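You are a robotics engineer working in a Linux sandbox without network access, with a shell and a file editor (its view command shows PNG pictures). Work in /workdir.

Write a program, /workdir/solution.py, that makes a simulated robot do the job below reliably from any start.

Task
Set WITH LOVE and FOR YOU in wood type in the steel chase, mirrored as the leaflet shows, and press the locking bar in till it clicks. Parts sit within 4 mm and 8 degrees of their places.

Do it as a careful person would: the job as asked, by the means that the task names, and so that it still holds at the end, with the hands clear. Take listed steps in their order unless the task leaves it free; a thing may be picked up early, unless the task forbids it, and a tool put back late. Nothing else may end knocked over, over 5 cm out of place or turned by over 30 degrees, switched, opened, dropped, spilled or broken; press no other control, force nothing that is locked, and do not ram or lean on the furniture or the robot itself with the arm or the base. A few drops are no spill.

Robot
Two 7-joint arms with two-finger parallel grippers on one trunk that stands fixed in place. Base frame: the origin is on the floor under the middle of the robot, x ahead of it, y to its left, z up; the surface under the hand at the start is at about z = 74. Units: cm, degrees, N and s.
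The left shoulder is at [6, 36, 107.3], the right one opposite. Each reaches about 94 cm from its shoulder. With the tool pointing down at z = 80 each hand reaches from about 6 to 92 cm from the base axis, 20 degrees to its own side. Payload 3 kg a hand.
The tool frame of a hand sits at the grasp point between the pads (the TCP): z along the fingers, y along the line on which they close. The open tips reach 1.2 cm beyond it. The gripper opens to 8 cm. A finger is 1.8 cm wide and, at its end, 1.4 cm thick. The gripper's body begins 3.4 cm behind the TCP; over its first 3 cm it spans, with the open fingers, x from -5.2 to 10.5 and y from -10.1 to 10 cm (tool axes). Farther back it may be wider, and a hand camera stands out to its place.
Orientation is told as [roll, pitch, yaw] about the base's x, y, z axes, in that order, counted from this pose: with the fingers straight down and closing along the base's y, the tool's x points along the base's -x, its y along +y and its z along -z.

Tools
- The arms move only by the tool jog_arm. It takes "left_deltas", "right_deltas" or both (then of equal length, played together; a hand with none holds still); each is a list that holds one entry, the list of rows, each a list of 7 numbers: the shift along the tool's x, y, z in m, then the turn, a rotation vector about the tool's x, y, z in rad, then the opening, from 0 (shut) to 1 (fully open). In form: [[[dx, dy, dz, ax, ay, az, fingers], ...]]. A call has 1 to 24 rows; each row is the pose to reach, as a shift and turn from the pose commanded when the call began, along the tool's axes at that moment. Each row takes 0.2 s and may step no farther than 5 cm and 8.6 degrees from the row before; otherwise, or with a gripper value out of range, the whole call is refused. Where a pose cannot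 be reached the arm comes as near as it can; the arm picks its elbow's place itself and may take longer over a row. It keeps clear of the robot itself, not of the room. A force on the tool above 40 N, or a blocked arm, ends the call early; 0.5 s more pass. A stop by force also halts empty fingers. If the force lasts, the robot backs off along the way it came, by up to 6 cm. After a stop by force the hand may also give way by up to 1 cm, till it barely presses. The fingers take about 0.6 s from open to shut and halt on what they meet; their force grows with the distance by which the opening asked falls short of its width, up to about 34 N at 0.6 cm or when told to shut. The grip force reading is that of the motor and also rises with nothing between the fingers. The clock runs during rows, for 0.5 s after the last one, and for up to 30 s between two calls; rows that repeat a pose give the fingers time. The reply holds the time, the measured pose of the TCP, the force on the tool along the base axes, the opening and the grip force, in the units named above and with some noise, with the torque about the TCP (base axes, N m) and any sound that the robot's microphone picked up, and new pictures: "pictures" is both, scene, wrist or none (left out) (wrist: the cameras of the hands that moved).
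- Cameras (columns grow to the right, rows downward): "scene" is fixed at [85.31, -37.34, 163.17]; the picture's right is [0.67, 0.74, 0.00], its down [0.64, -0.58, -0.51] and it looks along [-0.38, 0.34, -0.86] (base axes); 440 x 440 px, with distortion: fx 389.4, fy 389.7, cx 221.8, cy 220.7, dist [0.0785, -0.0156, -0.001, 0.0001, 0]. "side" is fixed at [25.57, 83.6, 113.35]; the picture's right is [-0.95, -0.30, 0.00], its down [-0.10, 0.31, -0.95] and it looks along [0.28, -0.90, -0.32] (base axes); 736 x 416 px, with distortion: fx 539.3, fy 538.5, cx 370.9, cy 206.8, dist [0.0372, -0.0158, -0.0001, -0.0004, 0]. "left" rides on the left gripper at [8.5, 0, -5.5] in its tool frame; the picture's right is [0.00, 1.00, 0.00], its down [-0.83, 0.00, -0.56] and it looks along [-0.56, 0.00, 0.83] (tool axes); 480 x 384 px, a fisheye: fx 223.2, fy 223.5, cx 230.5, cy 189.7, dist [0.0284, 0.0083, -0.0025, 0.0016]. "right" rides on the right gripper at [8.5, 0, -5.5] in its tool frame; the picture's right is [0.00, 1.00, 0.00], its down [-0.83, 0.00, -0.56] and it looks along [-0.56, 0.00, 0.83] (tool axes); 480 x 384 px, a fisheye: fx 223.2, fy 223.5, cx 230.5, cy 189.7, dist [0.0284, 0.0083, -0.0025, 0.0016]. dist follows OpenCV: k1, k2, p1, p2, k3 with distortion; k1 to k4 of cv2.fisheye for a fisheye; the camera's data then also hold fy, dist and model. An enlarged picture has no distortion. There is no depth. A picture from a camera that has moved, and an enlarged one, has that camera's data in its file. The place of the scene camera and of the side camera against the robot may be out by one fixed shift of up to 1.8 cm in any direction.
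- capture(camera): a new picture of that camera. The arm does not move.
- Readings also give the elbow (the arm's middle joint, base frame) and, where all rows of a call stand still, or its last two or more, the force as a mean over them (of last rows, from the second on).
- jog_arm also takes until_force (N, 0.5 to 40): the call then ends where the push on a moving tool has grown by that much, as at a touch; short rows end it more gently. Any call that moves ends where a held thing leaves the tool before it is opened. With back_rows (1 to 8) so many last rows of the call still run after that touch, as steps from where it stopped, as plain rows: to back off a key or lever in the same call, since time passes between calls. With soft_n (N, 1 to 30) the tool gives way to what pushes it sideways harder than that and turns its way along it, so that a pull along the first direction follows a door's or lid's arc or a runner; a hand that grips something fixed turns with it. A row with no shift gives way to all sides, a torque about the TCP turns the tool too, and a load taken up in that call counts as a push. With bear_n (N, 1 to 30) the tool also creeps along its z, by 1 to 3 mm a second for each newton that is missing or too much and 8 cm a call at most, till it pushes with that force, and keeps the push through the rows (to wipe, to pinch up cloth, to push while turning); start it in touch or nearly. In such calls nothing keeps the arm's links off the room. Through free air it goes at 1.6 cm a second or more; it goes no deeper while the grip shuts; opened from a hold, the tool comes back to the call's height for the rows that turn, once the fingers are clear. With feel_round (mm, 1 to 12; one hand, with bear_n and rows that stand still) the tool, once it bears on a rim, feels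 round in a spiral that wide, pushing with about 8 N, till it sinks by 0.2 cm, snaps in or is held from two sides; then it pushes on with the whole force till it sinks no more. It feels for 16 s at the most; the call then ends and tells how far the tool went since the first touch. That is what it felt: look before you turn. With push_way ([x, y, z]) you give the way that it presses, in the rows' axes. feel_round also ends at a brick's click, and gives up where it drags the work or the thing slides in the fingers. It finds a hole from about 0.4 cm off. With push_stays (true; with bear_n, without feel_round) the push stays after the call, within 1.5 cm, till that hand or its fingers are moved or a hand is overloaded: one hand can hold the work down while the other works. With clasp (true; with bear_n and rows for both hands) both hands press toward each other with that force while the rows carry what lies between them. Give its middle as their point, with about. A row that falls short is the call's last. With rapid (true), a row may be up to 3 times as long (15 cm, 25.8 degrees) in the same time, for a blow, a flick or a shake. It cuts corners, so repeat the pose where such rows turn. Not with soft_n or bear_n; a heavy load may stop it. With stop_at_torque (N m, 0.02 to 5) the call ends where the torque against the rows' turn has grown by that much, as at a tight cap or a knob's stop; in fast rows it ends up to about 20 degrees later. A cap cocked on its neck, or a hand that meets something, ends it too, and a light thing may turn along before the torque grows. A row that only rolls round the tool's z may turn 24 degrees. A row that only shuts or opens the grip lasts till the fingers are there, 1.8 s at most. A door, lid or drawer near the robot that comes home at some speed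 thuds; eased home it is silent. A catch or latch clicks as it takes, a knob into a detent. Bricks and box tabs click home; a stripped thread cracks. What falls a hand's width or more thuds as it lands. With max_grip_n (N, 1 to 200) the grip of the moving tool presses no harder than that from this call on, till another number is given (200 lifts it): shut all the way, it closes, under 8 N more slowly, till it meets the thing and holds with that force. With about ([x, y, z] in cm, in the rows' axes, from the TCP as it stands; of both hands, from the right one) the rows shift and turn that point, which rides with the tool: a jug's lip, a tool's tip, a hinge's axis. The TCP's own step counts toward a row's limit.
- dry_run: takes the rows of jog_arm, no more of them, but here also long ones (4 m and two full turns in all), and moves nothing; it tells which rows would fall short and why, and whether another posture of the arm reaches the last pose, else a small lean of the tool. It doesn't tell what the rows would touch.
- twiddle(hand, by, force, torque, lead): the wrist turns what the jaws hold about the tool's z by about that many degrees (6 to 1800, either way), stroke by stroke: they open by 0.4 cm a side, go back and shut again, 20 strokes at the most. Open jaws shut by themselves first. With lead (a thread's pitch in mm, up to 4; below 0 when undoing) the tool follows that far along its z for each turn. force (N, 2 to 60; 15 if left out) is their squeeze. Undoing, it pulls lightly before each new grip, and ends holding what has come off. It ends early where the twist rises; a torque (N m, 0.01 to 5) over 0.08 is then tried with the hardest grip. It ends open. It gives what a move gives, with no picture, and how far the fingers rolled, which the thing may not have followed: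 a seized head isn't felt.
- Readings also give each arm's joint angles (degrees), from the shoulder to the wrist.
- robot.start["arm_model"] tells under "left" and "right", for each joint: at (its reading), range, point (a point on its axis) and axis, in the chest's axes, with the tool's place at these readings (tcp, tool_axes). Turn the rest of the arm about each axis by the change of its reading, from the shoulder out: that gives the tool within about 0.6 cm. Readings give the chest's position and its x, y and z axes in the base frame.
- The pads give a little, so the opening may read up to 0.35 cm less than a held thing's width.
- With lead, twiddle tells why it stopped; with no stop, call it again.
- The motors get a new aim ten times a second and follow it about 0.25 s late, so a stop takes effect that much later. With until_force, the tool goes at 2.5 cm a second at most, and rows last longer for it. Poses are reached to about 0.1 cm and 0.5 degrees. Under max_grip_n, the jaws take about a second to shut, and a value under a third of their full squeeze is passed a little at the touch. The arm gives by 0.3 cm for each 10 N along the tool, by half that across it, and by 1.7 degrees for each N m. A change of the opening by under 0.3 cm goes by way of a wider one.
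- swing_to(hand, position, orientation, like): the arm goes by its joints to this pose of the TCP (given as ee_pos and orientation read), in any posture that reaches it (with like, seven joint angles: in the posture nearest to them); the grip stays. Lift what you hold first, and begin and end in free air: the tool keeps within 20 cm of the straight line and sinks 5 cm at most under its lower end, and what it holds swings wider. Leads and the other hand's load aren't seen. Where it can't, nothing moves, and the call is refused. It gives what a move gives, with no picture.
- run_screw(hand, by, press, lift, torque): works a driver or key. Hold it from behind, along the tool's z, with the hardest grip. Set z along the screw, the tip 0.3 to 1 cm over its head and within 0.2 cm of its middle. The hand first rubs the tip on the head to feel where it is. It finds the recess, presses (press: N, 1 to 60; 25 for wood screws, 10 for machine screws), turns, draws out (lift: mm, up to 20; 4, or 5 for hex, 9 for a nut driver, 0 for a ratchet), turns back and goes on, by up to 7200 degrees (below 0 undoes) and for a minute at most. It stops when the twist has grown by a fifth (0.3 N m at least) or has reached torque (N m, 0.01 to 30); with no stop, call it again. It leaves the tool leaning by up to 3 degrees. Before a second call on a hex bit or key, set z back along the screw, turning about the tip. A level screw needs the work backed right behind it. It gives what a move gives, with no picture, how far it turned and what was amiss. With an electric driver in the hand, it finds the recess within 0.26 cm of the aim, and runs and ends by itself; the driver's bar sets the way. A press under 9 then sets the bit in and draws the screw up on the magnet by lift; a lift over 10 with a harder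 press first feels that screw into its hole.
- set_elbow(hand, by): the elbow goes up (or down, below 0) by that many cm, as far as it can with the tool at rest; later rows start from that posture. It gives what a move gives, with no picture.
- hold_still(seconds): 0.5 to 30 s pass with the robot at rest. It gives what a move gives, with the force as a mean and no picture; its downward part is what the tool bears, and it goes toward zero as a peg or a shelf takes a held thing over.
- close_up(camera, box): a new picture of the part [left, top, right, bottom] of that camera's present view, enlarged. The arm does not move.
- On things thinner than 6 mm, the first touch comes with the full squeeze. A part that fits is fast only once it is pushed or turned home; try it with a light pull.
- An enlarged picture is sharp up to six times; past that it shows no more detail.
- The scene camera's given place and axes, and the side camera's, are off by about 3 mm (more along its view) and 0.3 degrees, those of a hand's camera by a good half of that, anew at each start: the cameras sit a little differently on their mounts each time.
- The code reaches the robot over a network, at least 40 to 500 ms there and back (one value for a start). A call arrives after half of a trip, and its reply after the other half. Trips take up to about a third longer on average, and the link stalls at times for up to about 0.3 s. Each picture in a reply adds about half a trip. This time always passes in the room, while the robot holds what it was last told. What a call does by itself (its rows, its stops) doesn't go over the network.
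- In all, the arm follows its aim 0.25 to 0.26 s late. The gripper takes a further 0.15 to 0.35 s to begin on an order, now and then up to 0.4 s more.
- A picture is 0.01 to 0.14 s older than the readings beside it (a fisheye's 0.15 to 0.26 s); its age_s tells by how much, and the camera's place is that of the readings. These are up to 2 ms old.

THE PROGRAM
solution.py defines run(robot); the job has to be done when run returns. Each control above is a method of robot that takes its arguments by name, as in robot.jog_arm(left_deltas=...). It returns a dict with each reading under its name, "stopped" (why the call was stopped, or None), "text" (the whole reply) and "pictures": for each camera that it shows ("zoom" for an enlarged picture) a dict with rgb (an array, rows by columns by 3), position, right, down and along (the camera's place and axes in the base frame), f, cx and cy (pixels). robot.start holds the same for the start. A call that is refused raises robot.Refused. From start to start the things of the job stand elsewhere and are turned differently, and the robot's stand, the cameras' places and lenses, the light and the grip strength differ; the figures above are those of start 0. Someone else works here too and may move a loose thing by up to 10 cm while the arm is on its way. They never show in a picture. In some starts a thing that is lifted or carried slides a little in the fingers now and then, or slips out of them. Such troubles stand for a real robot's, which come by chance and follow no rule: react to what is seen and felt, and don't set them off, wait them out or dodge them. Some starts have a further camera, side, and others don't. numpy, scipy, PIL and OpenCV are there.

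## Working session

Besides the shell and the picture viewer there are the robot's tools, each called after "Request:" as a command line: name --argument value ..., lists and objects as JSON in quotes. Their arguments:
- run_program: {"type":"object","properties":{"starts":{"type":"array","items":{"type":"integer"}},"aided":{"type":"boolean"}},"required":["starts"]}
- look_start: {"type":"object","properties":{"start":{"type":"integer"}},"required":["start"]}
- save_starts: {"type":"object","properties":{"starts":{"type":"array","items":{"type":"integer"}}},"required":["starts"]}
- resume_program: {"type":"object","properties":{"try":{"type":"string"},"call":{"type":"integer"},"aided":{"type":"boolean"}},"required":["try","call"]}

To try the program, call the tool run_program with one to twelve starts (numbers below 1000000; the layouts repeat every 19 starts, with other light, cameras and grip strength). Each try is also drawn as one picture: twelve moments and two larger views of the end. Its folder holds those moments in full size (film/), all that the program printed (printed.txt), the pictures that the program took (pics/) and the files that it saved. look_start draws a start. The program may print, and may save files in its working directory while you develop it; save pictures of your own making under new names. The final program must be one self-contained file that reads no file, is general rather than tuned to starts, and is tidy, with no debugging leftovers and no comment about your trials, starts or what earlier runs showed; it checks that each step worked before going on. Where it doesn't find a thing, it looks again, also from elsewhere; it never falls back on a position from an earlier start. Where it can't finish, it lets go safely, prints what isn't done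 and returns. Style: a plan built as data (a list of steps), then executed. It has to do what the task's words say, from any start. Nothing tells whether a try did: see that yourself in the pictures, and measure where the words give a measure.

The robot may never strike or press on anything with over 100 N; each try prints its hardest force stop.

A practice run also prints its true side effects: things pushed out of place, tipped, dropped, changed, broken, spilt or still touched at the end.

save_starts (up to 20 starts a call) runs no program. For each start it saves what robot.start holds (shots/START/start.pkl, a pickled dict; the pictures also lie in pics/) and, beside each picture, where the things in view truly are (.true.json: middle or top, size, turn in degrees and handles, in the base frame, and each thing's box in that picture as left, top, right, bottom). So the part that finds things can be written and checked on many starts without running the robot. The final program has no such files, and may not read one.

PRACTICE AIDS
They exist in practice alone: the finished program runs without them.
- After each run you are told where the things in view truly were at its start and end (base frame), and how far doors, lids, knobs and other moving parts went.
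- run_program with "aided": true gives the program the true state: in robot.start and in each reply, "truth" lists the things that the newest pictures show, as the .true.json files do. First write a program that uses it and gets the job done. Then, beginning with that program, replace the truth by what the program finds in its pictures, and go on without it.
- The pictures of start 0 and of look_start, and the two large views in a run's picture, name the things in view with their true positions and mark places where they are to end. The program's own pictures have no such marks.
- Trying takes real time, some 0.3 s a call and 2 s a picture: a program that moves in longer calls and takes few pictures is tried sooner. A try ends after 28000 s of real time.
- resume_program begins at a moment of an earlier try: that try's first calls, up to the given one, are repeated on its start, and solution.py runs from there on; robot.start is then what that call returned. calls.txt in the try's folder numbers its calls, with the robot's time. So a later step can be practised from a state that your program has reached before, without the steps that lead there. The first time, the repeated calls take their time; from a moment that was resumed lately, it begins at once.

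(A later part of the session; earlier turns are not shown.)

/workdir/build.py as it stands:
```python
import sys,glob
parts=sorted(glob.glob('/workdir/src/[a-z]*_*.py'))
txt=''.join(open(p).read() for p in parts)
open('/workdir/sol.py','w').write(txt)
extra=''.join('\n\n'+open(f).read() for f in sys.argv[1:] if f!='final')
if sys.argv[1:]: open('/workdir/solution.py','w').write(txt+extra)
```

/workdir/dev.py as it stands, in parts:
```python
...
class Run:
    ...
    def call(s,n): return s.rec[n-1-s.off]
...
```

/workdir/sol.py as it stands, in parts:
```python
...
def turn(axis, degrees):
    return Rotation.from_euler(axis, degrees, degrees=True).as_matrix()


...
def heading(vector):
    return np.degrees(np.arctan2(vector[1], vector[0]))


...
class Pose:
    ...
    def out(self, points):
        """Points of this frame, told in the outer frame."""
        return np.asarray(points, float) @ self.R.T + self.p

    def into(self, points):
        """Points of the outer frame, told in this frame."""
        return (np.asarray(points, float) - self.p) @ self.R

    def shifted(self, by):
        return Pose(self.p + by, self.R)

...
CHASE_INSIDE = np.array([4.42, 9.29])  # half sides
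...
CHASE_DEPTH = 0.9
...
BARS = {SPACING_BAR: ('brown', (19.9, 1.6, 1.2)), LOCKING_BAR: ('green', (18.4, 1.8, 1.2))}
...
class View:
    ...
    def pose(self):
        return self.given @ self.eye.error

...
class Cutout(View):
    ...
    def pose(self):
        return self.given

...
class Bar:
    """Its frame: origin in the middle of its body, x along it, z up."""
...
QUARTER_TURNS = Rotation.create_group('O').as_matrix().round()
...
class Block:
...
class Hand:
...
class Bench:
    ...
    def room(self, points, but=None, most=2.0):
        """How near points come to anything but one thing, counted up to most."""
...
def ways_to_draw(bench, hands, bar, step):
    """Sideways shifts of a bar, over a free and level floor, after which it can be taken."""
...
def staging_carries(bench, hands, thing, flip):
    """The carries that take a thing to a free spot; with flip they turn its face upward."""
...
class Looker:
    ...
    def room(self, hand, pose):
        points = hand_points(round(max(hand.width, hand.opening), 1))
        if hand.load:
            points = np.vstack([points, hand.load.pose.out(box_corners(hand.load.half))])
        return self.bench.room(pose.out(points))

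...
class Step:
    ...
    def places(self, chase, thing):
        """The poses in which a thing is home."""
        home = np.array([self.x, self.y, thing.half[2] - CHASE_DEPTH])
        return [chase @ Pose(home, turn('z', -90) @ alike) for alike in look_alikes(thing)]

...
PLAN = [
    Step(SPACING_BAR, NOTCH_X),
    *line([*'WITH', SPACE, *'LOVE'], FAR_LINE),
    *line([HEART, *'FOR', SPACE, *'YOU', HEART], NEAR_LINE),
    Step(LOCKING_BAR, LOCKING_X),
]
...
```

```bash
cd /workdir && cat t67.py dev.py dbg.py; ls runs | tail -25; ls runs/027_start304 2>/dev/null | head -30
```

```text
from dev import *
from sol import *
np.set_printoptions(precision=2, suppress=True, linewidth=220)
R=Run('022_start113',19); B=R.bench; T0=[t for t in B.things if t.sort!=LOCKING_BAR]
for a,b in ((1347,1366),(1458,1478),(1479,1501),(1567,1588)):
    B.things=list(T0); wide=[R.view(c) for c in R.pics(a,b) if R.call(c)[0]=='capture']; B.add_bars(wide)
    print(len(wide),[(t.sort,t.pose.p,heading(t.pose.R[:,0]),t.pose.R[2,2],t.misfit(wide)) for t in B.things if t not in T0])
bar=B.things[-1]
class L(Looker):
    def __init__(s): s.bench=B; s.right,s.left=0,1
    def chase_views(s,h): return [] if h else [R.view(c) for c in R.pics(1630,1665) if R.call(c)[0]=='close_up']
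L().check_chase(); print(B.chase.p)
# is there a way to stage it?
T=object.__new__(Typesetter); T.bench=B
class Rb: start=R.st
hands=[Hand(Rb,n) for n in ('left','right')]
c=next(staging_carries(B,hands,bar,False),None); print(c and (c.hand.name,c.take.p,c.opening,c.target.p,heading(c.target.R[:,0])))
c=next(setting_carries(B,hands,bar,PLAN[-1]),None); print(c and (c.hand.name,c.take.p,c.opening,c.target.p))
import json, cv2, numpy as np, glob, sys
sys.path.insert(0,'src')
from explib import proj, rpy, tool
from mont import mont
def load(f):
    c=json.load(open(f.replace('.png','.json')))
    for k in ('position','right','down','along','dist'):
        if k in c: c[k]=np.array(c[k],float)
    c['rgb']=cv2.imread(f)[:,:,::-1].copy()
    return c
def rect(c,x0,x1,y0,y1,z,s):
    # picture as seen from robot: up=+x, left=+y
    X,Y=np.meshgrid(np.arange(x1,x0,-1/s),np.arange(y1,y0,-1/s),indexing='ij')
    uv=proj(c,np.stack([X.ravel(),Y.ravel(),np.full(X.size,z)],1)).reshape(X.shape+(2,)).astype(np.float32)
    return cv2.remap(c['rgb'],uv[...,0],uv[...,1],cv2.INTER_LINEAR)
def ray(c,u,v):
    d=c['right']*(u-c['cx'])/c['f']+c['down']*(v-c['cy'])/c.get('fy',c['f'])+c['along']; return d/np.linalg.norm(d)
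def tri(obs):
    A=np.zeros((3,3));b=np.zeros(3)
    for c,u,v in obs:
        d=ray(c,u,v); M=np.eye(3)-np.outer(d,d); A+=M; b+=M@c['position']
    return np.linalg.solve(A,b)
def survey(s,run='008'):
    import pickle
    d=f'runs/{run}_start{s}'; C,log=pickle.load(open(d+'/log.pkl','rb'))
    fs=sorted(f for f in glob.glob(d+'/pics/*.png') if '/000_' not in f)
    assert len(fs)==len(log)
    return C,[(t,h,f) for (t,h),f in zip(log,fs)]
def truth(s):
    things={}
    for f in glob.glob(f'shots/{s%19}/pics/*.true.json'):
        for t in json.load(open(f))['things']: things[(t['name'],tuple(t['centre']))]=t
    return list(things.values())
def eyes_of(s):
    import pickle, sol
    d=pickle.load(open(f'shots/{s%19}/start.pkl','rb'))
    return {h:sol.Eye(sol.Pose(np.array(d[h+'_ee_pos']),rpy(*d[h+'_orientation'])).inverse()@sol.camera_pose(d['pictures'][h])) for h in ('left','right')}
def views_of(s,pin=False):
    import sol
    C,L=survey(s); E=eyes_of(s)
    V=[]
    for t,h,f in L:
        v=sol.View(load(f),E[h],8.0); v.tag=t; v.hand=h; v.file=f; V.append(v)
    ch=sol.spot_chase(V[0],76.1)
    for h in E: E[h].tint=sol.mat_colour([v for v in V if v.hand==h and v.tag=='S1f'][0],ch)
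    CV=[v for v in V if v.tag[0]=='C']
    ch,q=sol.fit_chase(CV,ch,(0.8,0.6),False)
    ch,q=sol.fit_chase(CV,ch,(0.6,0.5,0.3,0.2,0.12,0.1,0.1),True,*([1e-3] if pin else []))
    return V,ch,q,E

def overlay(v,pose,edges,mat,reach=0.15,k=2):
    import sol
    im=cv2.resize(v.rgb[:,:,::-1],None,fx=k,fy=k,interpolation=cv2.INTER_CUBIC)
    P,A,g=sol.probe(v,mat,pose,edges,reach)
    for p,a,d in zip(P,A,g):
        u=(v.project(p)+.5)*k-.5; w=(v.project(p+a*d)+.5)*k-.5
        cv2.circle(im,tuple(np.round(u).astype(int)),1,(0,255,0),-1); cv2.circle(im,tuple(np.round(w).astype(int)),1,(0,0,255),-1)
    return im
def cached(s):
    import pickle,os,sol
    C,L=survey(s); E=eyes_of(s); f=f'w/cal{s}.pkl'
    if not os.path.exists(f):
        V,ch,q,E=views_of(s,True); pickle.dump((ch.p,ch.R,{h:(e.error.p,e.error.R,e.tint) for h,e in E.items()}),open(f,'wb'))
    p,R,cal=pickle.load(open(f,'rb')); V=[]
    for h,(a,b,t) in cal.items(): E[h].error=sol.Pose(a,b); E[h].tint=t
    for t,h,f in L:
        v=sol.View(load(f),E[h],8.0); v.tag=t; v.hand=h; v.file=f; V.append(v)
    return V,sol.Pose(p,R),E

def recorded(run):
    """start, list of (name, kwargs, reply) with picture files attached; call n is rec[n-1-offset]"""
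    import pickle
    st,rec=pickle.load(open(f'runs/{run}/rec.pkl','rb'))
    fs=sorted((f for f in glob.glob(f'runs/{run}/pics/*.png') if '/000_' not in f),key=lambda f:int(f.split('/')[-1].split('_')[0]))
    ps=[p for r in rec for p in r[2]['pictures'].values()]
    for p,f in zip(ps[::-1],fs[::-1]): p['file']=f
    for k,p in st['pictures'].items(): p['rgb']=np.zeros((384,480,3),np.uint8)
    return st,rec
def rgb(p):
    p['rgb']=cv2.imread(p['file'])[:,:,::-1].copy(); return p
def rich(o):
    import sol
    if isinstance(o, dict) and '__c' in o:
        d = {k: rich(v) for k, v in o.items() if k != '__c'}
        if o['__c'] == 'HandState': return d
        x = object.__new__(getattr(sol,o['__c'])); x.__dict__.update(d); return x
    if isinstance(o, (list, tuple)): return type(o)(rich(v) for v in o)
    return o
def state(run,k):
    import pickle
    s=pickle.load(open(f'runs/{run}/state{k:02d}.pkl' if k!='end' else f'runs/{run}/state_end.pkl','rb'))
    return s['n'],rich(s['bench']),{h['name']:h for h in rich(s['hands'])}
class Run:
    def __init__(s,run,k='end'):
        s.st,s.rec=recorded(run); n,s.bench,s.hands=state(run,k); s.off=state(run,'end')[0]-len(s.rec)
    def call(s,n): return s.rec[n-1-s.off]
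    def pics(s,a,b): return [n for n in range(a,b+1) if s.call(n)[2]['pictures']]
    def reading(s,n):
        while 'left_ee_pos' not in s.call(n)[2]: n-=1
        return s.call(n)[2]
    def file(s,n): return list(s.call(n)[2]['pictures'].values())[0]['file']
    def view(s,n):
        import sol
        name,kw,rep=s.call(n); h=kw['camera']
        return sol.View(rgb(list(rep['pictures'].values())[0]),s.hands[h]['eye'],s.reading(n)[h+'_gripper_width'])
def draw(v,things,k=1):
    im=cv2.resize(v.rgb[:,:,::-1],None,fx=k,fy=k,interpolation=cv2.INTER_CUBIC)
    import sol,itertools
    for t in things:
        for pose,half in t.boxes():
            C=pose.out(sol.box_corners(half))
            if v.pose.into(C)[:,2].min()<1: continue
            for i,j in itertools.combinations(range(8),2):
                if bin(i^j).count('1')==1:
                    U=(v.project(np.linspace(C[i],C[j],12))+.5)*k-.5
                    cv2.polylines(im,[np.round(U.clip(-3000,3000)*16).astype(np.int32)],False,(0,255,0),1,cv2.LINE_AA,4)
    return im
# ---- development wrapper
import pickle as _pk, time as _tm, traceback as _tb, base64 as _b64, zlib as _zl
np.set_printoptions(precision=2, suppress=True, linewidth=200)
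_S = dict(n=0, t=0.0, rec=[], log=None, setter=None, depth=0)
def LOG(*a):
    if _S['log'] is None: _S['log'] = open('log.txt', 'w')
    print(f"[{_S['n']:4d} {_S['t']:6.1f}]" + ' ' * _S['depth'], *a, file=_S['log'], flush=True)
def _plain(o):
    if isinstance(o, Hand): return {'__c': 'HandState', **{k: _plain(v) for k, v in o.__dict__.items() if k in ('aim', 'opening', 'load', 'eye', 'name')}}
    if isinstance(o, (Pose, Slab, Bar, Block, Bench, Eye)): return {'__c': type(o).__name__, **{k: _plain(v) for k, v in o.__dict__.items()}}
    if isinstance(o, (list, tuple)): return type(o)(_plain(v) for v in o)
    return o
def _rich(o):
    if isinstance(o, dict) and '__c' in o:
        d = {k: _rich(v) for k, v in o.items() if k != '__c'}
        if o['__c'] == 'HandState': return d
        x = object.__new__(globals()[o['__c']]); x.__dict__.update(d); return x
    if isinstance(o, (list, tuple)): return type(o)(_rich(v) for v in o)
    return o
def _d(o):
    if isinstance(o, (Block, Bar)):
        R = o.pose.R
        return f"{o.sort}@{o.pose.p} tilt{np.degrees(np.arccos(np.clip(R[2,2],-1,1))):.0f} yaw{heading(R[:,0]):.1f}" + (' riv' + ','.join(r.sort + f'({r.pose.R[:,2]@R[:,2]:.0f})' for r in o.rivals) if getattr(o, 'rivals', 0) else '')
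    if isinstance(o, Slab): return f'slab@{o.pose.p} {o.half} x{o.pose.R[:,0]}'
    if isinstance(o, Pose): return f'{o.p} yaw{heading(o.R[:,1])-90:.1f} lean{np.degrees(np.arcsin(np.clip(o.R[2,0],-1,1))):.1f} roll{np.degrees(np.arcsin(np.clip(o.R[2,1],-1,1))):.1f}'
    if isinstance(o, Hand): return o.name
    if isinstance(o, Step): return o.sort
    if isinstance(o, Carry): return f'{o.hand.name} {_d(o.thing)} take {_d(o.take)} open{o.opening:.1f} leave {_d(o.leave)}'
    if isinstance(o, (list, tuple)): return '[' + '; '.join(map(_d, o[:6])) + ']'
    if isinstance(o, (View,)): return 'view'
    return str(o)[:60]
class _Proxy:
    def __init__(s, r): s.r = r; s.start = r.start; s.Refused = r.Refused
    def __getattr__(s, name):
        def call(**kw):
            _S['n'] += 1
            rep = getattr(s.r, name)(**kw)
            _S['t'] = rep.get('t', _S['t'])
            _S['rec'].append((name, kw, {**rep, 'pictures': {k: {a: b for a, b in v.items() if a != 'rgb'} for k, v in rep.get('pictures', {}).items()}}))
            snd = [l for l in rep['text'].split('\n') if any(w in l.lower() for w in ('sound', 'click', 'thud', 'heard'))]
            if snd: LOG('SOUND', snd)
            if name == 'jog_arm' and (rep['stopped'] or len(kw) > 1):
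                h = 'left' if 'left_deltas' in kw else 'right'
                LOG('  jog', {k: v for k, v in kw.items() if 'deltas' not in k}, np.array(rep[h + '_ee_pos']), np.array(rep[h + '_orientation']), 'F', np.array(rep[h + '_wrist_force']), 'w', rep[h + '_gripper_width'], (rep['stopped'] or '')[:90])
            if name == 'dry_run' and 'fall short' in rep['text']: LOG('  dry', rep['text'][:200].replace('\n', ' '))
            return rep
        return call
def _wrap(cls, name, after=None):
    f = getattr(cls, name)
    def g(self, *a, **k):
        LOG('>', name, *map(_d, a)); _S['depth'] += 1
        try: r = f(self, *a, **k)
        except Trouble as e: _S['depth'] -= 1; LOG('!', name, e); raise
        _S['depth'] -= 1
        if after: after(self, r, *a)
        return r
    setattr(cls, name, g)
def _things(self, *a):
    for t in self.bench.things + self.bench.lumps:
        if t not in _S.get('seen', []): LOG('    ', _d(t))
    _S['seen'] = self.bench.things + self.bench.lumps
def _save(name):
    s = _S['setter']; _pk.dump(dict(n=_S['n'], bench=_plain(s.bench), hands=_plain(s.hands)), open(name, 'wb'))
_mis = {}
for _c in (Block, Bar):
    def _m(self, views, _f=_c.misfit):
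        r = _f(self, views); _mis['last'] = r; _mis.setdefault('all', []).append(round(float(r), 2)); return r
    _c.misfit = _m
_wrap(Looker, 'find_fixtures', lambda s, r: LOG('chase', _d(s.bench.chase), 'leaflet', _d(s.bench.leaflet)))
_wrap(Looker, 'measure_chase', lambda s, r: LOG('chase', s.bench.chase.p, heading(s.bench.chase.R[:, 0]), [(h.eye.error.p, np.degrees(to_rotvec(h.eye.error.R))) for h in s.hands]))
_wrap(Looker, 'check_chase', lambda s, r: LOG('chase', s.bench.chase.p, heading(s.bench.chase.R[:, 0])))
def _ar(self, views, _f=Bench.add_rider):
    n = len(self.things); _f(self, views)
    if len(self.things) > n: LOG('RIDER', _d(self.things[-1]))
Bench.add_rider = _ar
_wrap(Looker, 'survey', lambda s, r, *a: (LOG('mat', s.bench.chase.into(s.bench.mat.pose.p), s.bench.mat.half, 'table', s.bench.chase.into(s.bench.table.pose.p), s.bench.table.half), _things(s)))
def _fc(views, chase, things, calibrate=False, _f=fit_chase):
    r = _f(views, chase, things, calibrate)
    if _S['setter'].bench.mat: LOG('chase fit', len(views), r[0].p, round(heading(r[0].R[:, 0]), 2), round(r[1], 3))
    return r
fit_chase = _fc
def _insp(self, _f=Looker.inspect_form):
    was = [(t, t.pose) for t in self.bench.in_chase()]; _mis['all'] = []
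    if was: LOG('> inspect')
    _f(self); C = self.bench.chase
    if was: LOG('inspect', '; '.join(f"{t.sort[:2]} " + (f"{(t.pose.p - p.p)[0]:.2f},{(t.pose.p - p.p)[1]:.2f} {wrap(heading(t.pose.R[:,0]) - heading(p.R[:,0])):.0f}" if t in self.bench.things else 'GONE') for t, p in was), 'mf', _mis['all'])
Looker.inspect_form = _insp
_wrap(Looker, 'study', lambda s, r, t: LOG('=', _d(r), f"mf {_mis.get('last',9):.2f}"))
_wrap(Looker, 'confirm', lambda s, r, h, t: LOG('=', r, _d(t), 'in chase', s.bench.chase.into(t.pose.p), f"mf {_mis.get('last',9):.2f}"))
def _lip(self, step, hand, opening, _f=Typesetter.leave_in_place):
    t = hand.load.sort
    try: _f(self, step, hand, opening)
    finally: LOG('left', t, _d(self.bench.things[-1]), self.bench.chase.into(self.bench.things[-1].pose.p), f"mf {_mis.get('last',9):.2f}")
Typesetter.leave_in_place = _lip
def _lih(self, hand, _f=Looker.look_in_hand):
    a = hand.load.pose; _mis['all'] = []
    try: _f(self, hand)
    finally: LOG('in hand: moved', hand.load.pose.p - a.p, np.degrees(to_rotvec(hand.load.pose.R @ a.R.T)), 'w', hand.width, 'mf', _mis['all'][0], _mis['last'])
Looker.look_in_hand = _lih
_wrap(Typesetter, 'look_into_place', lambda s, r, st: LOG('=', st not in s.open_steps(), _mis['all'][-6:]))
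def _meas(self, thing, views, _f=Bench.measure):
    r = _f(self, thing, views)
    if views: thing.misfit(self.isolate(views, thing))
    return r
Bench.measure = _meas
for _n in ('draw_out', 'pick', 'stage', 'put_down', 'clear_hands'): _wrap(Typesetter, _n)
def _wig(self, carry, *a, _f=Typesetter.wiggle, **k):
    LOG('wiggle from', round(self.height(carry), 2), 'at', self.bench.chase.R.T @ (carry.hand.held().pose.p - carry.target.p))
    r = _f(self, carry, *a, **k); LOG('wiggle ->', r, self.bench.chase.R.T @ (carry.hand.held().pose.p - carry.target.p)); return r
Typesetter.wiggle = _wig
def _carry_out(self, step, _f=Typesetter.carry_out):
    k = [s is step for s in PLAN].index(True); _S['k'] = k
    if k >= STOP_STEP: self.setbacks += [step] * 9; raise Trouble('dev stop')
    if step not in self.setbacks: _save(f'state{k:02d}.pkl')
    LOG('==== STEP', k, step.sort, np.round([step.x, step.y], 2))
    try: return _f(self, step)
    except Trouble as e: LOG('!!', e); raise
Typesetter.carry_out = _carry_out
def _bring(self, step, carry, _f=Typesetter.bring_over):
    _f(self, step, carry)
    if RANDOM_DROPS and 'rng' not in _S:
        rng = _S['rng'] = np.random.default_rng(int(abs(sum(self.left.robot.start['left_ee_pos'])) * 1000))
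        for k in rng.choice(RANDOM_DROPS[0], RANDOM_DROPS[1], replace=False):
            DROPS[int(k)] = (PLAN[k].aside * rng.uniform(-0.5, 1), rng.uniform(-2.5, 2.5), 4.5)
        if LOCK_DROP: DROPS[19] = (rng.uniform(-5, 2), rng.uniform(-8, 8), 4.5)
        LOG('DROPS', DROPS)
    at = DROPS.pop(_S['k'], None)
    if at:
        h = carry.hand; h.move(self.over(carry, *at)); LOG('TEST DROP', at)
        h.opening = 5; h.jog_still(1); h.jog_still(2); lost, h.load = h.load, None
        raise Trouble(f'the {lost.sort} was dropped for a test')
Typesetter.bring_over = _bring
STOP_STEP, RESUME_STATE, DROPS, FILM, RANDOM_DROPS, LOCK_DROP = 99, None, {}, (), None, False
def _film(name):
    f = getattr(Hand, name)
    def g(self, *a, **k):
        r = f(self, *a, **k)
        if _S.get('k') in FILM and _S.get('film') and not _S.get('in_film'):
            self.robot.hold_still(seconds=0.5); self.capture(); LOG('FILM', name, self.pose.p, self.width, self.force)
        return r
    setattr(Hand, name, g)
for _n in ('feel', 'set_opening', 'move'): _film(_n)
def _sb(self, *a, _f=Typesetter.set_block):
    _S['film'] = True
    try: _f(self, *a)
    finally: _S['film'] = False
Typesetter.set_block = _sb
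def _init(self, robot, _f=Typesetter.__init__):
    _f(self, robot); _S['setter'] = self
    if RESUME_STATE:
        st = _pk.loads(_zl.decompress(_b64.b64decode(RESUME_STATE))); self.bench = _rich(st['bench']); _S['n'] = st['n']
        for h, d in zip(self.hands, _rich(st['hands'])): h.__dict__.update(d)
        skip = [1]
        self.take_stock = lambda: skip.pop() if skip else Typesetter.take_stock(self)
Typesetter.__init__ = _init
_run = run
def run(robot):
    t0 = _tm.process_time()
    try: _run(_Proxy(robot))
    except Exception: LOG(_tb.format_exc()); print(_tb.format_exc()[-700:])
    LOG('cpu', _tm.process_time() - t0)
    _pk.dump(({**robot.start, 'pictures': {k: {a: b for a, b in v.items() if a != 'rgb'} for k, v in robot.start['pictures'].items()}}, _S['rec']), open('rec.pkl', 'wb'))
    if _S['setter'] and _S['setter'].bench: _save('state_end.pkl')
025_start222
025_start223
025_start224
025_start225
026_start300
026_start301
026_start302
026_start303
026_start304
026_start305
026_start306
026_start307
026_start308
026_start309
026_start310
026_start311
027_start304
027_start306
027_start312
027_start313
027_start314
027_start315
027_start316
027_start317
027_start318
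calls.txt
film
film.png
log.txt
pics
printed.txt
rec.pkl
solution.py
state00.pkl
state01.pkl
state02.pkl
state03.pkl
state04.pkl
state05.pkl
state_end.pkl
```

```bash
cd /workdir && ./lq 027_start304 690 830 170 | head -70; cat t54.py
```

```text
701 jog {} [66.3 5.0 82.5] [ 0. 0.1 -48.4] F [ 0.4 -0.7 -0.7] w 0.0 STOP18
702 !! the space slipped out of the fingers
702 > check_chase
739 chase [63.2 0.5 76.1 ] 0.070175569096989935
748 inspect sp 0.0,0.0 0; W 0.0,0.0 -0; I 0.0,0.0 0; T 0.0,0.0 -0; H 0.0,-0.1 -0 mf [0.0, 0.0, 0.0, 0.1, 0.5, 0.4, 0.0, 0.0, 0.0, 0.0, 0.3, 0.4, 0.3, 0.0, 0.0, 0.0, 0.0, 0.3,
748 > look_into_place space
751 = False [1.0, 1.0, 1.0, 1.0, 1.0, 1.0]
751 > survey
774 > study I@[64.2 7.9 75.8] tilt90 yaw67 rivspace(-1),space(1),space(-1),space(1)
789 = [space@[64.2 7.9 75.8] tilt90 yaw-61 rivI(-1),I(-1)] mf 0.1
789 H@[64.5 -1.1 76.2] yaw-89
789 space@[64.2 7.9 75.8] tilt90 yaw-61 rivI(-1),I(-1)
789 ==== STEP 5 space [1.3 0.2]
789 !! there is no way to take hold of the space
789 > check_chase
826 chase [63.2 0.5 76.1 ] 0.070175569096989935
"""montage of the pictures of given calls: t54.py RUN size cols calls..."""
from dev import *
R=Run(sys.argv[1]); s=int(sys.argv[2]); cols=int(sys.argv[3]); ims=[]
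for a in sys.argv[4:]:
    lo,_,hi=a.partition('-')
    for c in R.pics(int(lo),int(hi or lo)):
        im=cv2.imread(R.file(c)); k=s/max(im.shape[:2]); im=cv2.resize(im,None,fx=k,fy=k,interpolation=cv2.INTER_AREA if k<1 else cv2.INTER_CUBIC)
        o=np.zeros((s,s,3),np.uint8); o[:im.shape[0],:im.shape[1]]=im; cv2.putText(o,str(c),(3,14),0,0.5,(0,255,255),1); ims.append(o)
while len(ims)%cols: ims.append(ims[0]*0)
cv2.imwrite('w/a.png',np.vstack([np.hstack(ims[i:i+cols]) for i in range(0,len(ims),cols)])); print(len(ims))
```

```bash
cd /workdir && python3 t54.py 027_start304 380 4 760-789
```

```text
12
```

View /workdir/w/a.png

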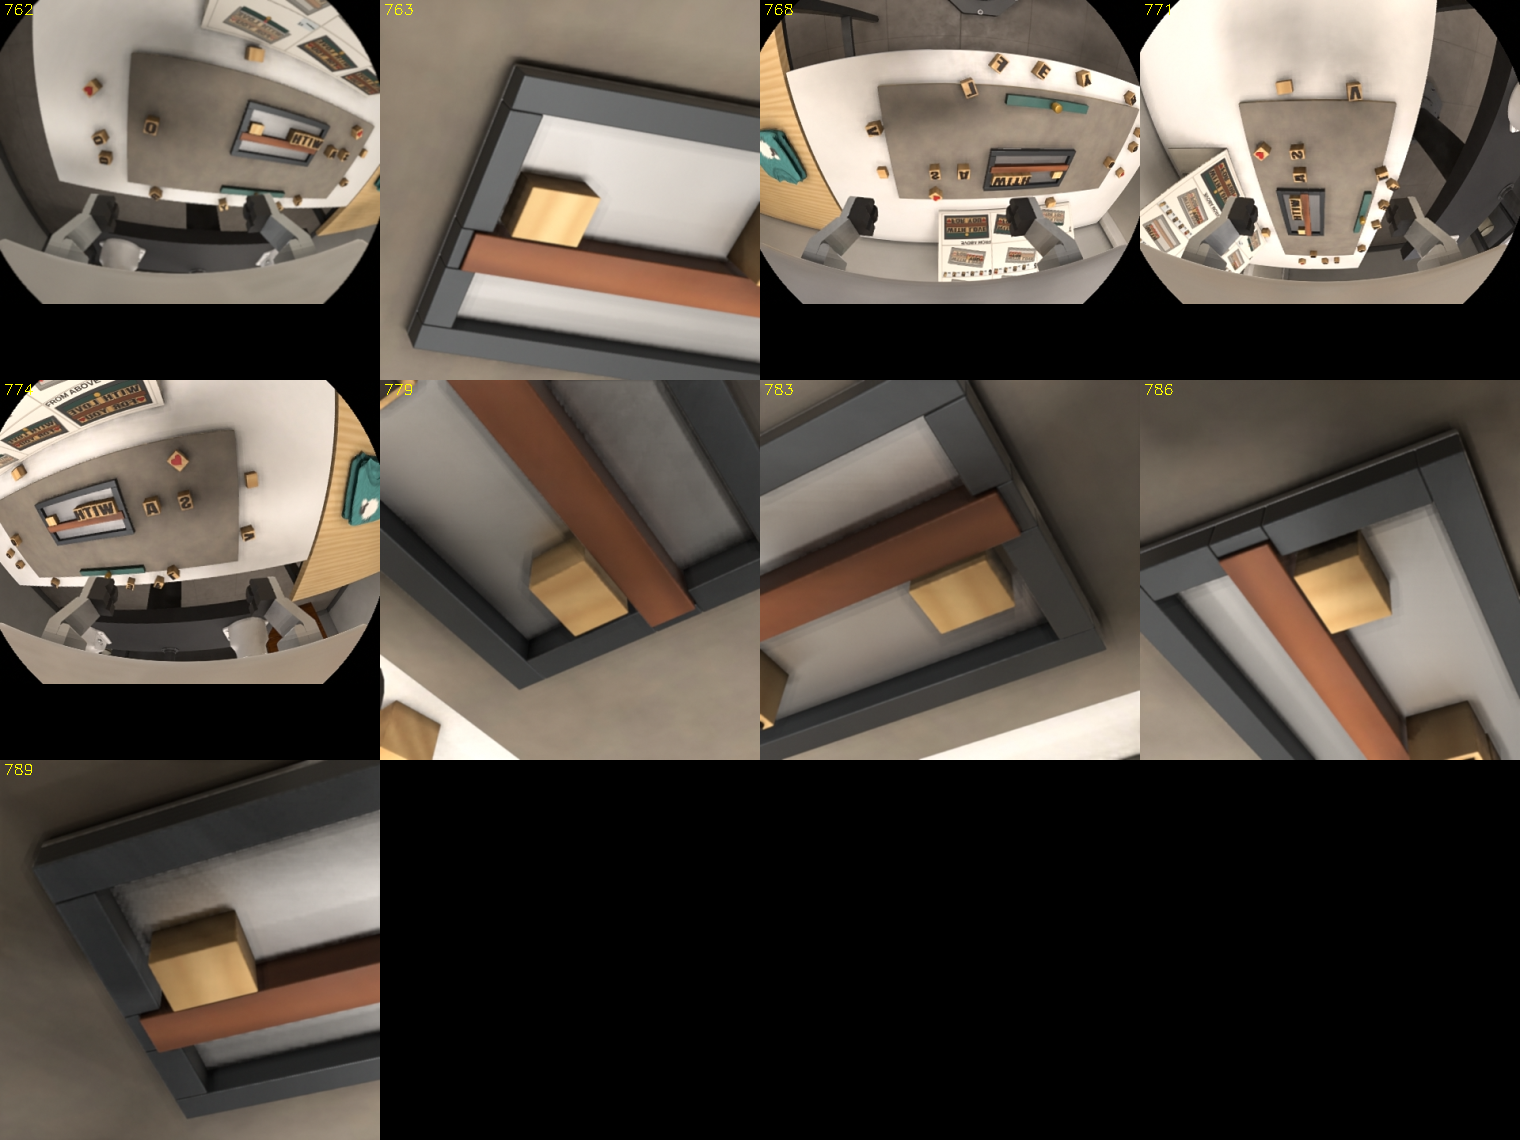

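```bash
cd /workdir && sed -n 1,125p src/g_type.py | cut -c1-110; sed -n 1,40p src/d_chase.py; sed -n 1,45p src/f_bench.py; grep -n "def box_distance" -A8 src/*.py; grep -n "def level_grid" -A8 src/*.py
```

```text
# ---------------------------------------------------------------- the wood type

# A block's frame: origin in the middle of its body, y toward the letter's top, z out of its face.
BLOCK_DEPTH, BODY_HEIGHT, SPACE_HEIGHT, RELIEF = 2.5, 2.12, 2.0, 0.18
SPACE, HEART = 'space', 'heart'
HALF_TURN_ALIKE = ('H', 'I', 'O', 'S', SPACE)


def both_sides(*right_half):
    return [*right_half, *((-x, y) for x, y in reversed(right_half) if x)]


# Each sort's width and the outlines of its face as it prints, in tenths of a mm.
SORTS = {
    SPACE: (139, []),
    HEART: (209, [both_sides((0, 58), (14, 76), (39, 86), (71, 80), (89, 55), (88, 20), (71, -8),
                             (28, -48), (0, -82))]),
    'A': (239, [both_sides((66, 103), (101, -103), (32, -103), (22, -69)),
                both_sides((0, 70), (24, -40))]),
    'E': (189, [[(-75, 103), (71, 103), (71, 67), (-4, 67), (-4, 21), (68, 21), (68, -13),
                 (-4, -13), (-4, -67), (75, -67), (75, -103), (-75, -103)]]),
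    'F': (189, [[(-75, 103), (75, 103), (75, 67), (0, 67), (0, 27), (71, 27), (71, -8), (0, -8),
                 (0, -103), (-75, -103)]]),
    'H': (219, [both_sides((20, 27), (20, 103), (91, 103), (91, -103), (20, -103), (20, -8))]),
    'I': (129, [both_sides((36, 103), (36, -103))]),
    'L': (189, [[(-76, 103), (-4, 103), (-4, -70), (76, -70), (76, -103), (-76, -103)]]),
    'O': (219, [both_sides((31, 103), (78, 88), (92, 58), (92, -58), (78, -88), (31, -103)),
                both_sides((0, 75), (20, 58), (20, -58), (0, -75))]),
    'R': (209, [[(-87, 103), (53, 103), (86, 79), (85, 30), (64, 7), (81, -17), (81, -103),
                 (17, -103), (17, -7), (-16, -7), (-16, -103), (-87, -103)],
                [(-16, 72), (22, 66), (22, 27), (-16, 22)]]),
    'S': (199, [[(-49, 101), (42, 101), (79, 73), (76, 43), (22, 46), (0, 75), (-24, 46), (73, -8),
                 (86, -55), (53, -102), (-44, -102), (-81, -75), (-83, -30), (-23, -33), (-2, -80),
                 (27, -41), (-74, 23), (-87, 67)]]),
    'T': (199, [both_sides((82, 103), (82, 67), (36, 67), (36, -103))]),
    'U': (219, [both_sides((0, -74), (20, -57), (20, 103), (92, 103), (92, -55), (77, -90),
                           (31, -102))]),
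    'V': (219, [both_sides((0, -45), (28, 103), (92, 103), (50, -103))]),
    'W': (319, [both_sides((30, 103), (54, -33), (77, 103), (141, 103), (104, -103), (21, -103),
                           (0, 3))]),
    'Y': (209, [both_sides((0, 28), (22, 103), (87, 103), (34, -29), (32, -103))]),
}
QUARTER_TURNS = Rotation.create_group('O').as_matrix().round()


@functools.cache
def body_half(sort):
    return np.array([SORTS[sort][0] / 100, BLOCK_DEPTH,
                     SPACE_HEIGHT if sort == SPACE else BODY_HEIGHT]) / 2


@functools.cache
def face_outlines(sort):
    """The mirrored outlines at the foot of the relief, each with the wood to its right."""
    loops = []
    for k, outline in enumerate(SORTS[sort][1]):
        loop = np.array([(-x / 100, y / 100, body_half(sort)[2]) for x, y in outline])
        anticlockwise = np.cross(loop, np.roll(loop, -1, axis=0))[:, 2].sum() > 0
        loops.append(loop if anticlockwise == (k == 0) else loop[::-1])
    return loops


@functools.cache
def block_edges(sort):
    """Where the wood ends: at the body's outline and against the relief."""
    rows = list(box_edges(body_half(sort)))
    for loop in face_outlines(sort):
        for start, end in zip(loop, np.roll(loop, -1, axis=0)):
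            inward = np.cross(UP, unit(end - start))
            rows += edge(start, end, inward, (UP, -inward), 0.35, 0.15)
            rows += edge(start + UP * RELIEF, end + UP * RELIEF, inward, (UP, inward), 0.35, 0.15)
    return np.array(rows, float)


@dataclass(eq=False)
class Block:
    sort: str
    pose: Pose
    rivals: tuple = ()  # other guesses at it that the pictures don't rule out
    is_studied: bool = False
    stagings: int = 0   # how often it has been put down in the open
    material, most_misfit = 'wood', 0.2

    @property
    def half(self):
        return body_half(self.sort)

    @property
    def upright(self):
        return self.pose.R[2, 2] > 0.8

    def boxes(self):
        relief = UP * RELIEF / 2 * (self.sort != SPACE)
        return [(self.pose @ Pose(relief), self.half + relief)]

    def labels(self, view):
        """A picture of it: 1 where wood shows, 2 where the relief does."""
        image = np.zeros(view.size[::-1], np.uint8)
        behind = self.pose.into(view.pose.p)[2] < self.half[2]
        if not behind:
            view.paint_solid(image, self.pose.out(box_corners(self.half)), 1)
        for rise in np.linspace(0, RELIEF, 3):
            view.paint(image, [self.pose.out(loop + UP * rise)
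                               for loop in face_outlines(self.sort)], 2)
        if behind:
            view.paint_solid(image, self.pose.out(box_corners(self.half)), 1)
        return image

    def gain(self, views):
        """The area, in square cm, in which these cutouts bear it out, less where they don't."""
        total = 0.0
        for view in views:
            labels = self.labels(view) * view.usable
            total += (2 * view.map('wood')[labels == 1] - 1).sum()
            total += (view.map('red' if self.sort == HEART else 'ink')[labels == 2] - 0.5).sum()
        face_down = self.sort != SPACE and self.pose.R[2, 2] < -0.8  # it looks like a space
        return total / CUT_SCALE ** 2 - 0.5 * face_down

    def misfit(self, views):
        """The share of wrong pixels in it and in a band round it."""
        wrong = area = 0
        for view in views:
            labels = self.labels(view)


# ---------------------------------------------------------------- the chase

@functools.cache
def chase_edges():
    (ix, iy), rows = CHASE_INSIDE, []
    ox, oy = CHASE_INSIDE + CHASE_WALL
    floor, x, y = -CHASE_DEPTH * UP, np.eye(3)[0], np.eye(3)[1]
    for s in (1, -1):
        rows += edge((s * ox, -oy, 0), (s * ox, oy, 0), s * x, (UP, -s * x), 0.6)
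        rows += edge((-ox, s * oy, 0), (ox, s * oy, 0), s * y, (UP, -s * y), 0.3)
        inner = [((s * ix, 1 - iy, 0), (s * ix, iy - 1, 0), -s * x, 0.6),
                 ((0.7 - ix, s * iy, 0), (NOTCH_X - NOTCH_HALF, s * iy, 0), -s * y, 0.3),
                 ((NOTCH_X + NOTCH_HALF, s * iy, 0), (ix - 0.7, s * iy, 0), -s * y, 0.3)]
        for start, end, out, spacing in inner:
            rows += edge(start, end, out, (UP, -out), spacing)
            rows += edge(start + floor, end + floor, out, (UP, out), spacing)
    return np.array(rows, float)


def spot_chase(view, z):
    """A rough pose of the chase, a dark frame of known size, or None."""
    step = 0.25
    grid = level_grid((55, 0), (34, 40), z - MAT_BELOW / 2, step)
    light = np.log(view.sample(view.rgb, grid).mean(axis=2, dtype=np.float32) + 10)
    window = level_grid((0, 0), (10, 13), 0, step)
    best, pose = 0.4, None
    for yaw in range(-30, 31, 3):
        local = np.abs(window @ turn('z', yaw))[..., :2]
        off_wall = np.max(local - CHASE_INSIDE - CHASE_WALL / 2, axis=-1)
        pattern = np.where(np.abs(off_wall) < CHASE_WALL / 2, -3.0, 1.0 * (np.abs(off_wall) < 2.4))
        scores = cv2.matchTemplate(light, pattern.astype(np.float32), cv2.TM_CCOEFF_NORMED)
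        if scores.max() > best:
            corner = np.array(np.unravel_index(scores.argmax(), scores.shape))
            middle = tuple(corner + np.array(window.shape[:2]) // 2)
            best, pose = scores.max(), Pose(grid[middle] + UP * MAT_BELOW / 2, turn('z', yaw))
    return pose




# ---------------------------------------------------------------- the mat, the leaflet, the bars

@dataclass(eq=False)
class Slab:
    """A box that stays where it is."""
    pose: Pose
    half: np.ndarray

    def boxes(self):
        return [(self.pose, self.half)]


def box_distance(points, pose, half):
    """How far points are from a box; below zero inside it."""
    over = np.abs(pose.into(points)) - half
    return np.linalg.norm(np.maximum(over, 0), axis=-1) + np.minimum(over.max(axis=-1), 0)


def chase_walls(chase):
    slabs, (ix, iy) = [], CHASE_INSIDE
    for s in (1, -1):
        for middle, half in (((s * (ix + CHASE_WALL / 2), 0), (CHASE_WALL / 2, iy + CHASE_WALL)),
                             ((0, s * (iy + CHASE_WALL / 2)), (ix, CHASE_WALL / 2))):
            slabs.append(Slab(chase @ Pose(np.array([*middle, -1.0])), np.array([*half, 1.0])))
    return slabs + [Slab(chase @ Pose(-UP * (CHASE_DEPTH + 1)), np.array([ix, iy, 1.0]))]


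def find_mat_and_table(views, chase):
    """Outward from the chase it gets light where the mat ends, and dark where the table does."""
    local = level_grid((0, 0), (40, 70), -TABLE_BELOW, 0.25)
    grid, off_chase = chase.out(local), np.max(np.abs(local[..., :2]) - CHASE_INSIDE, axis=-1)
    levels = seen_share(views, grid, lambda view: view.sample(
        view.map('dark') * (view.map('wood') - 1), grid))
    dull = np.median(levels[(off_chase > 3) & (off_chase < 5)])
    light = levels > (dull + np.median(levels[levels > 1.2 * dull])) / 2
    mat, table = np.zeros((2, 2, 3)) + [(0, 0, -TABLE_BELOW), (0, 0, -MAT_BELOW)]
    for k, (end, way) in itertools.product((0, 1), enumerate((-1, 1))):
        band = np.abs(local[..., 1 - k].mean(k)) < (25, 15)[k]
        places = local[..., k].mean(1 - k) * way
        shares = light.compress(band, 1 - k).mean(1 - k)
        rim = places[(places > CHASE_INSIDE[k] + 3) & (shares > 0.35)].min(initial=40)
        mat[end, k] = way * rim
        table[end, k] = way * places[(places > rim + 2) & (shares < 0.1)].min(initial=70)
src/f_bench.py:15:def box_distance(points, pose, half):
src/f_bench.py-16-    """How far points are from a box; below zero inside it."""
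src/f_bench.py-17-    over = np.abs(pose.into(points)) - half
src/f_bench.py-18-    return np.linalg.norm(np.maximum(over, 0), axis=-1) + np.minimum(over.max(axis=-1), 0)
src/f_bench.py-19-
src/f_bench.py-20-
src/f_bench.py-21-def chase_walls(chase):
src/f_bench.py-22-    slabs, (ix, iy) = [], CHASE_INSIDE
src/f_bench.py-23-    for s in (1, -1):
src/c_view.py:174:def level_grid(centre, half, z, step):
src/c_view.py-175-    """Points of a level plane; x runs along the first index and y along the second."""
src/c_view.py-176-    xs, ys = (c + np.arange(-h, h + step / 2, step) for c, h in zip(centre, half))
src/c_view.py-177-    return np.stack([*np.meshgrid(xs, ys, indexing='ij'), np.full((len(xs), len(ys)), z)], -1)
src/c_view.py-178-
src/c_view.py-179-
src/c_view.py-180-def patches(mask, grid):
src/c_view.py-181-    """The points of a grid, grouped by the connected parts of a mask."""
src/c_view.py-182-    count, labels = cv2.connectedComponents(mask.astype(np.uint8))
```

```bash
cd /workdir && cat > t76.py <<'EOF'
"""coverage: a block at rest on the bed of the chase; is there a way to get it out?  t76.py RUN n seed"""
from dev import *
from sol import *
import sol, time
np.set_printoptions(precision=2, suppress=True, linewidth=220)
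R=Run(sys.argv[1],0); B=R.bench; C=B.chase
class Rb: start=R.st
hands=[Hand(Rb,n) for n in ('left','right')]
rng=np.random.default_rng(int(sys.argv[3]))
def home(step):
    t=Bar(step.sort,None) if step.sort in BARS else Block(step.sort,None)
    t.pose=step.places(C,t)[0]; return t
def surface(half):
    g=np.array(list(itertools.product(np.linspace(-1,1,7),repeat=3))); return g[np.abs(g).max(1)==1]*half
bad=0; n=int(sys.argv[2]); only=sys.argv[4:] 
for i in range(n):
    while True:
        k=rng.integers(1,19)
        if only and PLAN[k].sort not in only: continue
        B.things=[home(s) for s in PLAN[:k]]; B.lumps=[]
        b=Block(PLAN[k].sort,None); Q=QUARTER_TURNS[rng.integers(24)]
        yaw=rng.uniform(-45,45)*rng.choice([0.1,1]); axes=turn('z',yaw)@Q
        h=np.abs(axes[2])@b.half
        b.pose=C@Pose(np.r_[rng.uniform(-1,1,2)*CHASE_INSIDE,h-CHASE_DEPTH],axes)
        pts=surface(b.half*0.999)
        def gap(p):
            P=p.out(pts); P=P[P[:,2]>C.p[2]-CHASE_DEPTH+0.3]; return B.room(P,b)
        if gap(b.pose)>0: break
    for _ in range(rng.integers(3)):   # slid till it touches
        d=turn('z',rng.integers(4)*90)[:,0]*0.1
        for _ in range(25):
            if gap(b.pose.shifted(d))>0: b.pose=b.pose.shifted(d)
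    B.things.append(b); t0=time.time()
    c=any(next(staging_carries(B,hands,b,f),None) for f in (False,True))
    if not c:
        w=next(sol.ways_to_draw(B,hands,b),None) if 'new' in sol.ways_to_draw.__code__.co_varnames or sol.ways_to_draw.__code__.co_argcount==3 else None
        bad+=w is None
        print(k,b.sort,C.into(b.pose.p),'h',round(2*h,2),'yaw',round(yaw),'foot',np.abs(Q[:2])@b.half*2,'draw',w if w is None else (w[1],w[0].p-b.pose.p,round(heading(w[0].R[:,1]))),round(time.time()-t0,1),flush=True)
print('no way:',bad,'of',n)
EOF
export OMP_NUM_THREADS=1; python3 build.py; (timeout 500 python3 t76.py 027_start304 120 1 > w/c1.txt &) ; timeout 500 python3 t76.py 027_start304 40 2 I space > w/c2.txt; sleep 20; cat w/c1.txt w/c2.txt
```

```text
2 I [ 3.35 -4.08 -0.25] h 1.29 yaw 0 foot [2.12 2.5 ] draw None 17.8
2 I [ 2.25  7.01 -0.25] h 1.29 yaw -4 foot [2.5  2.12] draw None 15.0
no way: 1 of 40
```

```bash
cd /workdir && sleep 45; cat w/c1.txt; echo ---; cat w/c2.txt; pgrep -fa t76
```

```text
2 I [ 3.35 -4.08 -0.25] h 1.29 yaw 0 foot [2.12 2.5 ] draw None 17.8
2 I [ 1.61 -3.81 -0.25] h 1.29 yaw 4 foot [2.12 2.5 ] draw None 16.8
no way: 2 of 120
---
2 I [ 2.25  7.01 -0.25] h 1.29 yaw -4 foot [2.5  2.12] draw None 15.0
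no way: 1 of 40
```

```bash
cd /workdir; grep -ln RESUME_STATE *.py *.sh w/*.py 2>/dev/null; cat res.py 2>/dev/null | head -30; sed -n 698,704p runs/027_start304/calls.txt | cut -c1-200; sed -n 786,791p runs/027_start304/calls.txt | cut -c1-160; python3 - <<'EOF'
from dev import *
R=Run('027_start312')
for n in range(682,689):
    name,kw,rep=R.call(n); print(n,name,[ (k,len(v[0])) for k,v in kw.items() if 'deltas' in k],rep.get('stopped'),'|',rep['text'][:260].replace('\n',' '))
EOF
```

```text
dbg.py
solution.py
698 979.6 s jog_arm
699 980.7 s jog_arm
700 982.6 s jog_arm
701 986.8 s jog_arm
702 987.6 s jog_arm
703 991.4 s jog_arm
704 991.6 s dry_run
786 1102.2 s close_up
787 1102.5 s dry_run
788 1105.7 s jog_arm
789 1105.8 s close_up
790 1140.6 s jog_arm
791 1142.5 s jog_arm
682 jog_arm [('left_deltas', 1)] None | t: 921.0 left_ee_pos: [53.38, 11.25, 76.93] left_orientation: [0.0, -30.1, -89.7] left_wrist_force: [-0.1, 0.8, 0.3] left_mean force: [0.02, -0.02, 0.09] left_torque: [0.0, -0.03, 0.01] left_gripper_width: 2.45 left_gripper_force: 32.8 left_joint angles: [12.5
683 jog_arm [('left_deltas', 2)] None | t: 922.1 left_ee_pos: [53.38, 11.25, 76.93] left_orientation: [0.0, -30.1, -89.7] left_wrist_force: [-0.2, -0.1, 0.2] left_mean force: [-0.14, 0.35, 0.02] left_torque: [-0.01, 0.0, -0.03] left_gripper_width: 2.45 left_gripper_force: 33.0 left_joint angles: [12
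684 jog_arm [('left_deltas', 7)] None | t: 924.1 left_ee_pos: [53.35, 11.26, 82.95] left_orientation: [0.0, -30.1, -89.6] left_wrist_force: [-0.7, 0.0, -0.2] left_torque: [0.0, 0.02, 0.04] left_gripper_width: 0.0 left_gripper_force: 20.4 left_joint angles: [13.6, 21.8, 11.6, 131.9, 61.1, 26.5, -121.
685 jog_arm [('left_deltas', 13)] stopped in row 1 (left hand): the held thing left the tool; the commanded pose is now the measured one | t: 924.9 left_ee_pos: [53.33, 11.23, 83.0] left_orientation: [0.1, -30.1, -89.7] left_wrist_force: [-0.3, -0.7, 0.5] left_torque: [0.08, -0.03, 0.03] left_gripper_width: 0.0 left_gripper_force: 20.0 left_joint angles: [13.6, 21.7, 11.6, 131.9, 61.0, 26.5, -121
686 jog_arm [('left_deltas', 1)] None | t: 925.7 left_ee_pos: [53.45, 11.2, 82.92] left_orientation: [0.0, -30.1, -89.7] left_wrist_force: [-0.3, 0.4, 0.0] left_torque: [-0.01, 0.01, 0.01] left_gripper_width: 0.0 left_gripper_force: 19.9 left_joint angles: [13.6, 21.9, 11.6, 131.7, 60.9, 26.5, -121.
687 jog_arm [('left_deltas', 13)] None | t: 929.0 left_ee_pos: [36.97, 51.91, 103.26] left_orientation: [-0.1, 0.2, 0.0] left_wrist_force: [-0.7, 0.4, 0.2] left_torque: [-0.01, 0.01, -0.03] left_gripper_width: 0.0 left_gripper_force: 20.1 left_joint angles: [-31.9, -33.5, 4.7, 156.8, 3.1, 56.9, -29.7
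688 dry_run [('right_deltas', 3)] None | every row is in reach
```

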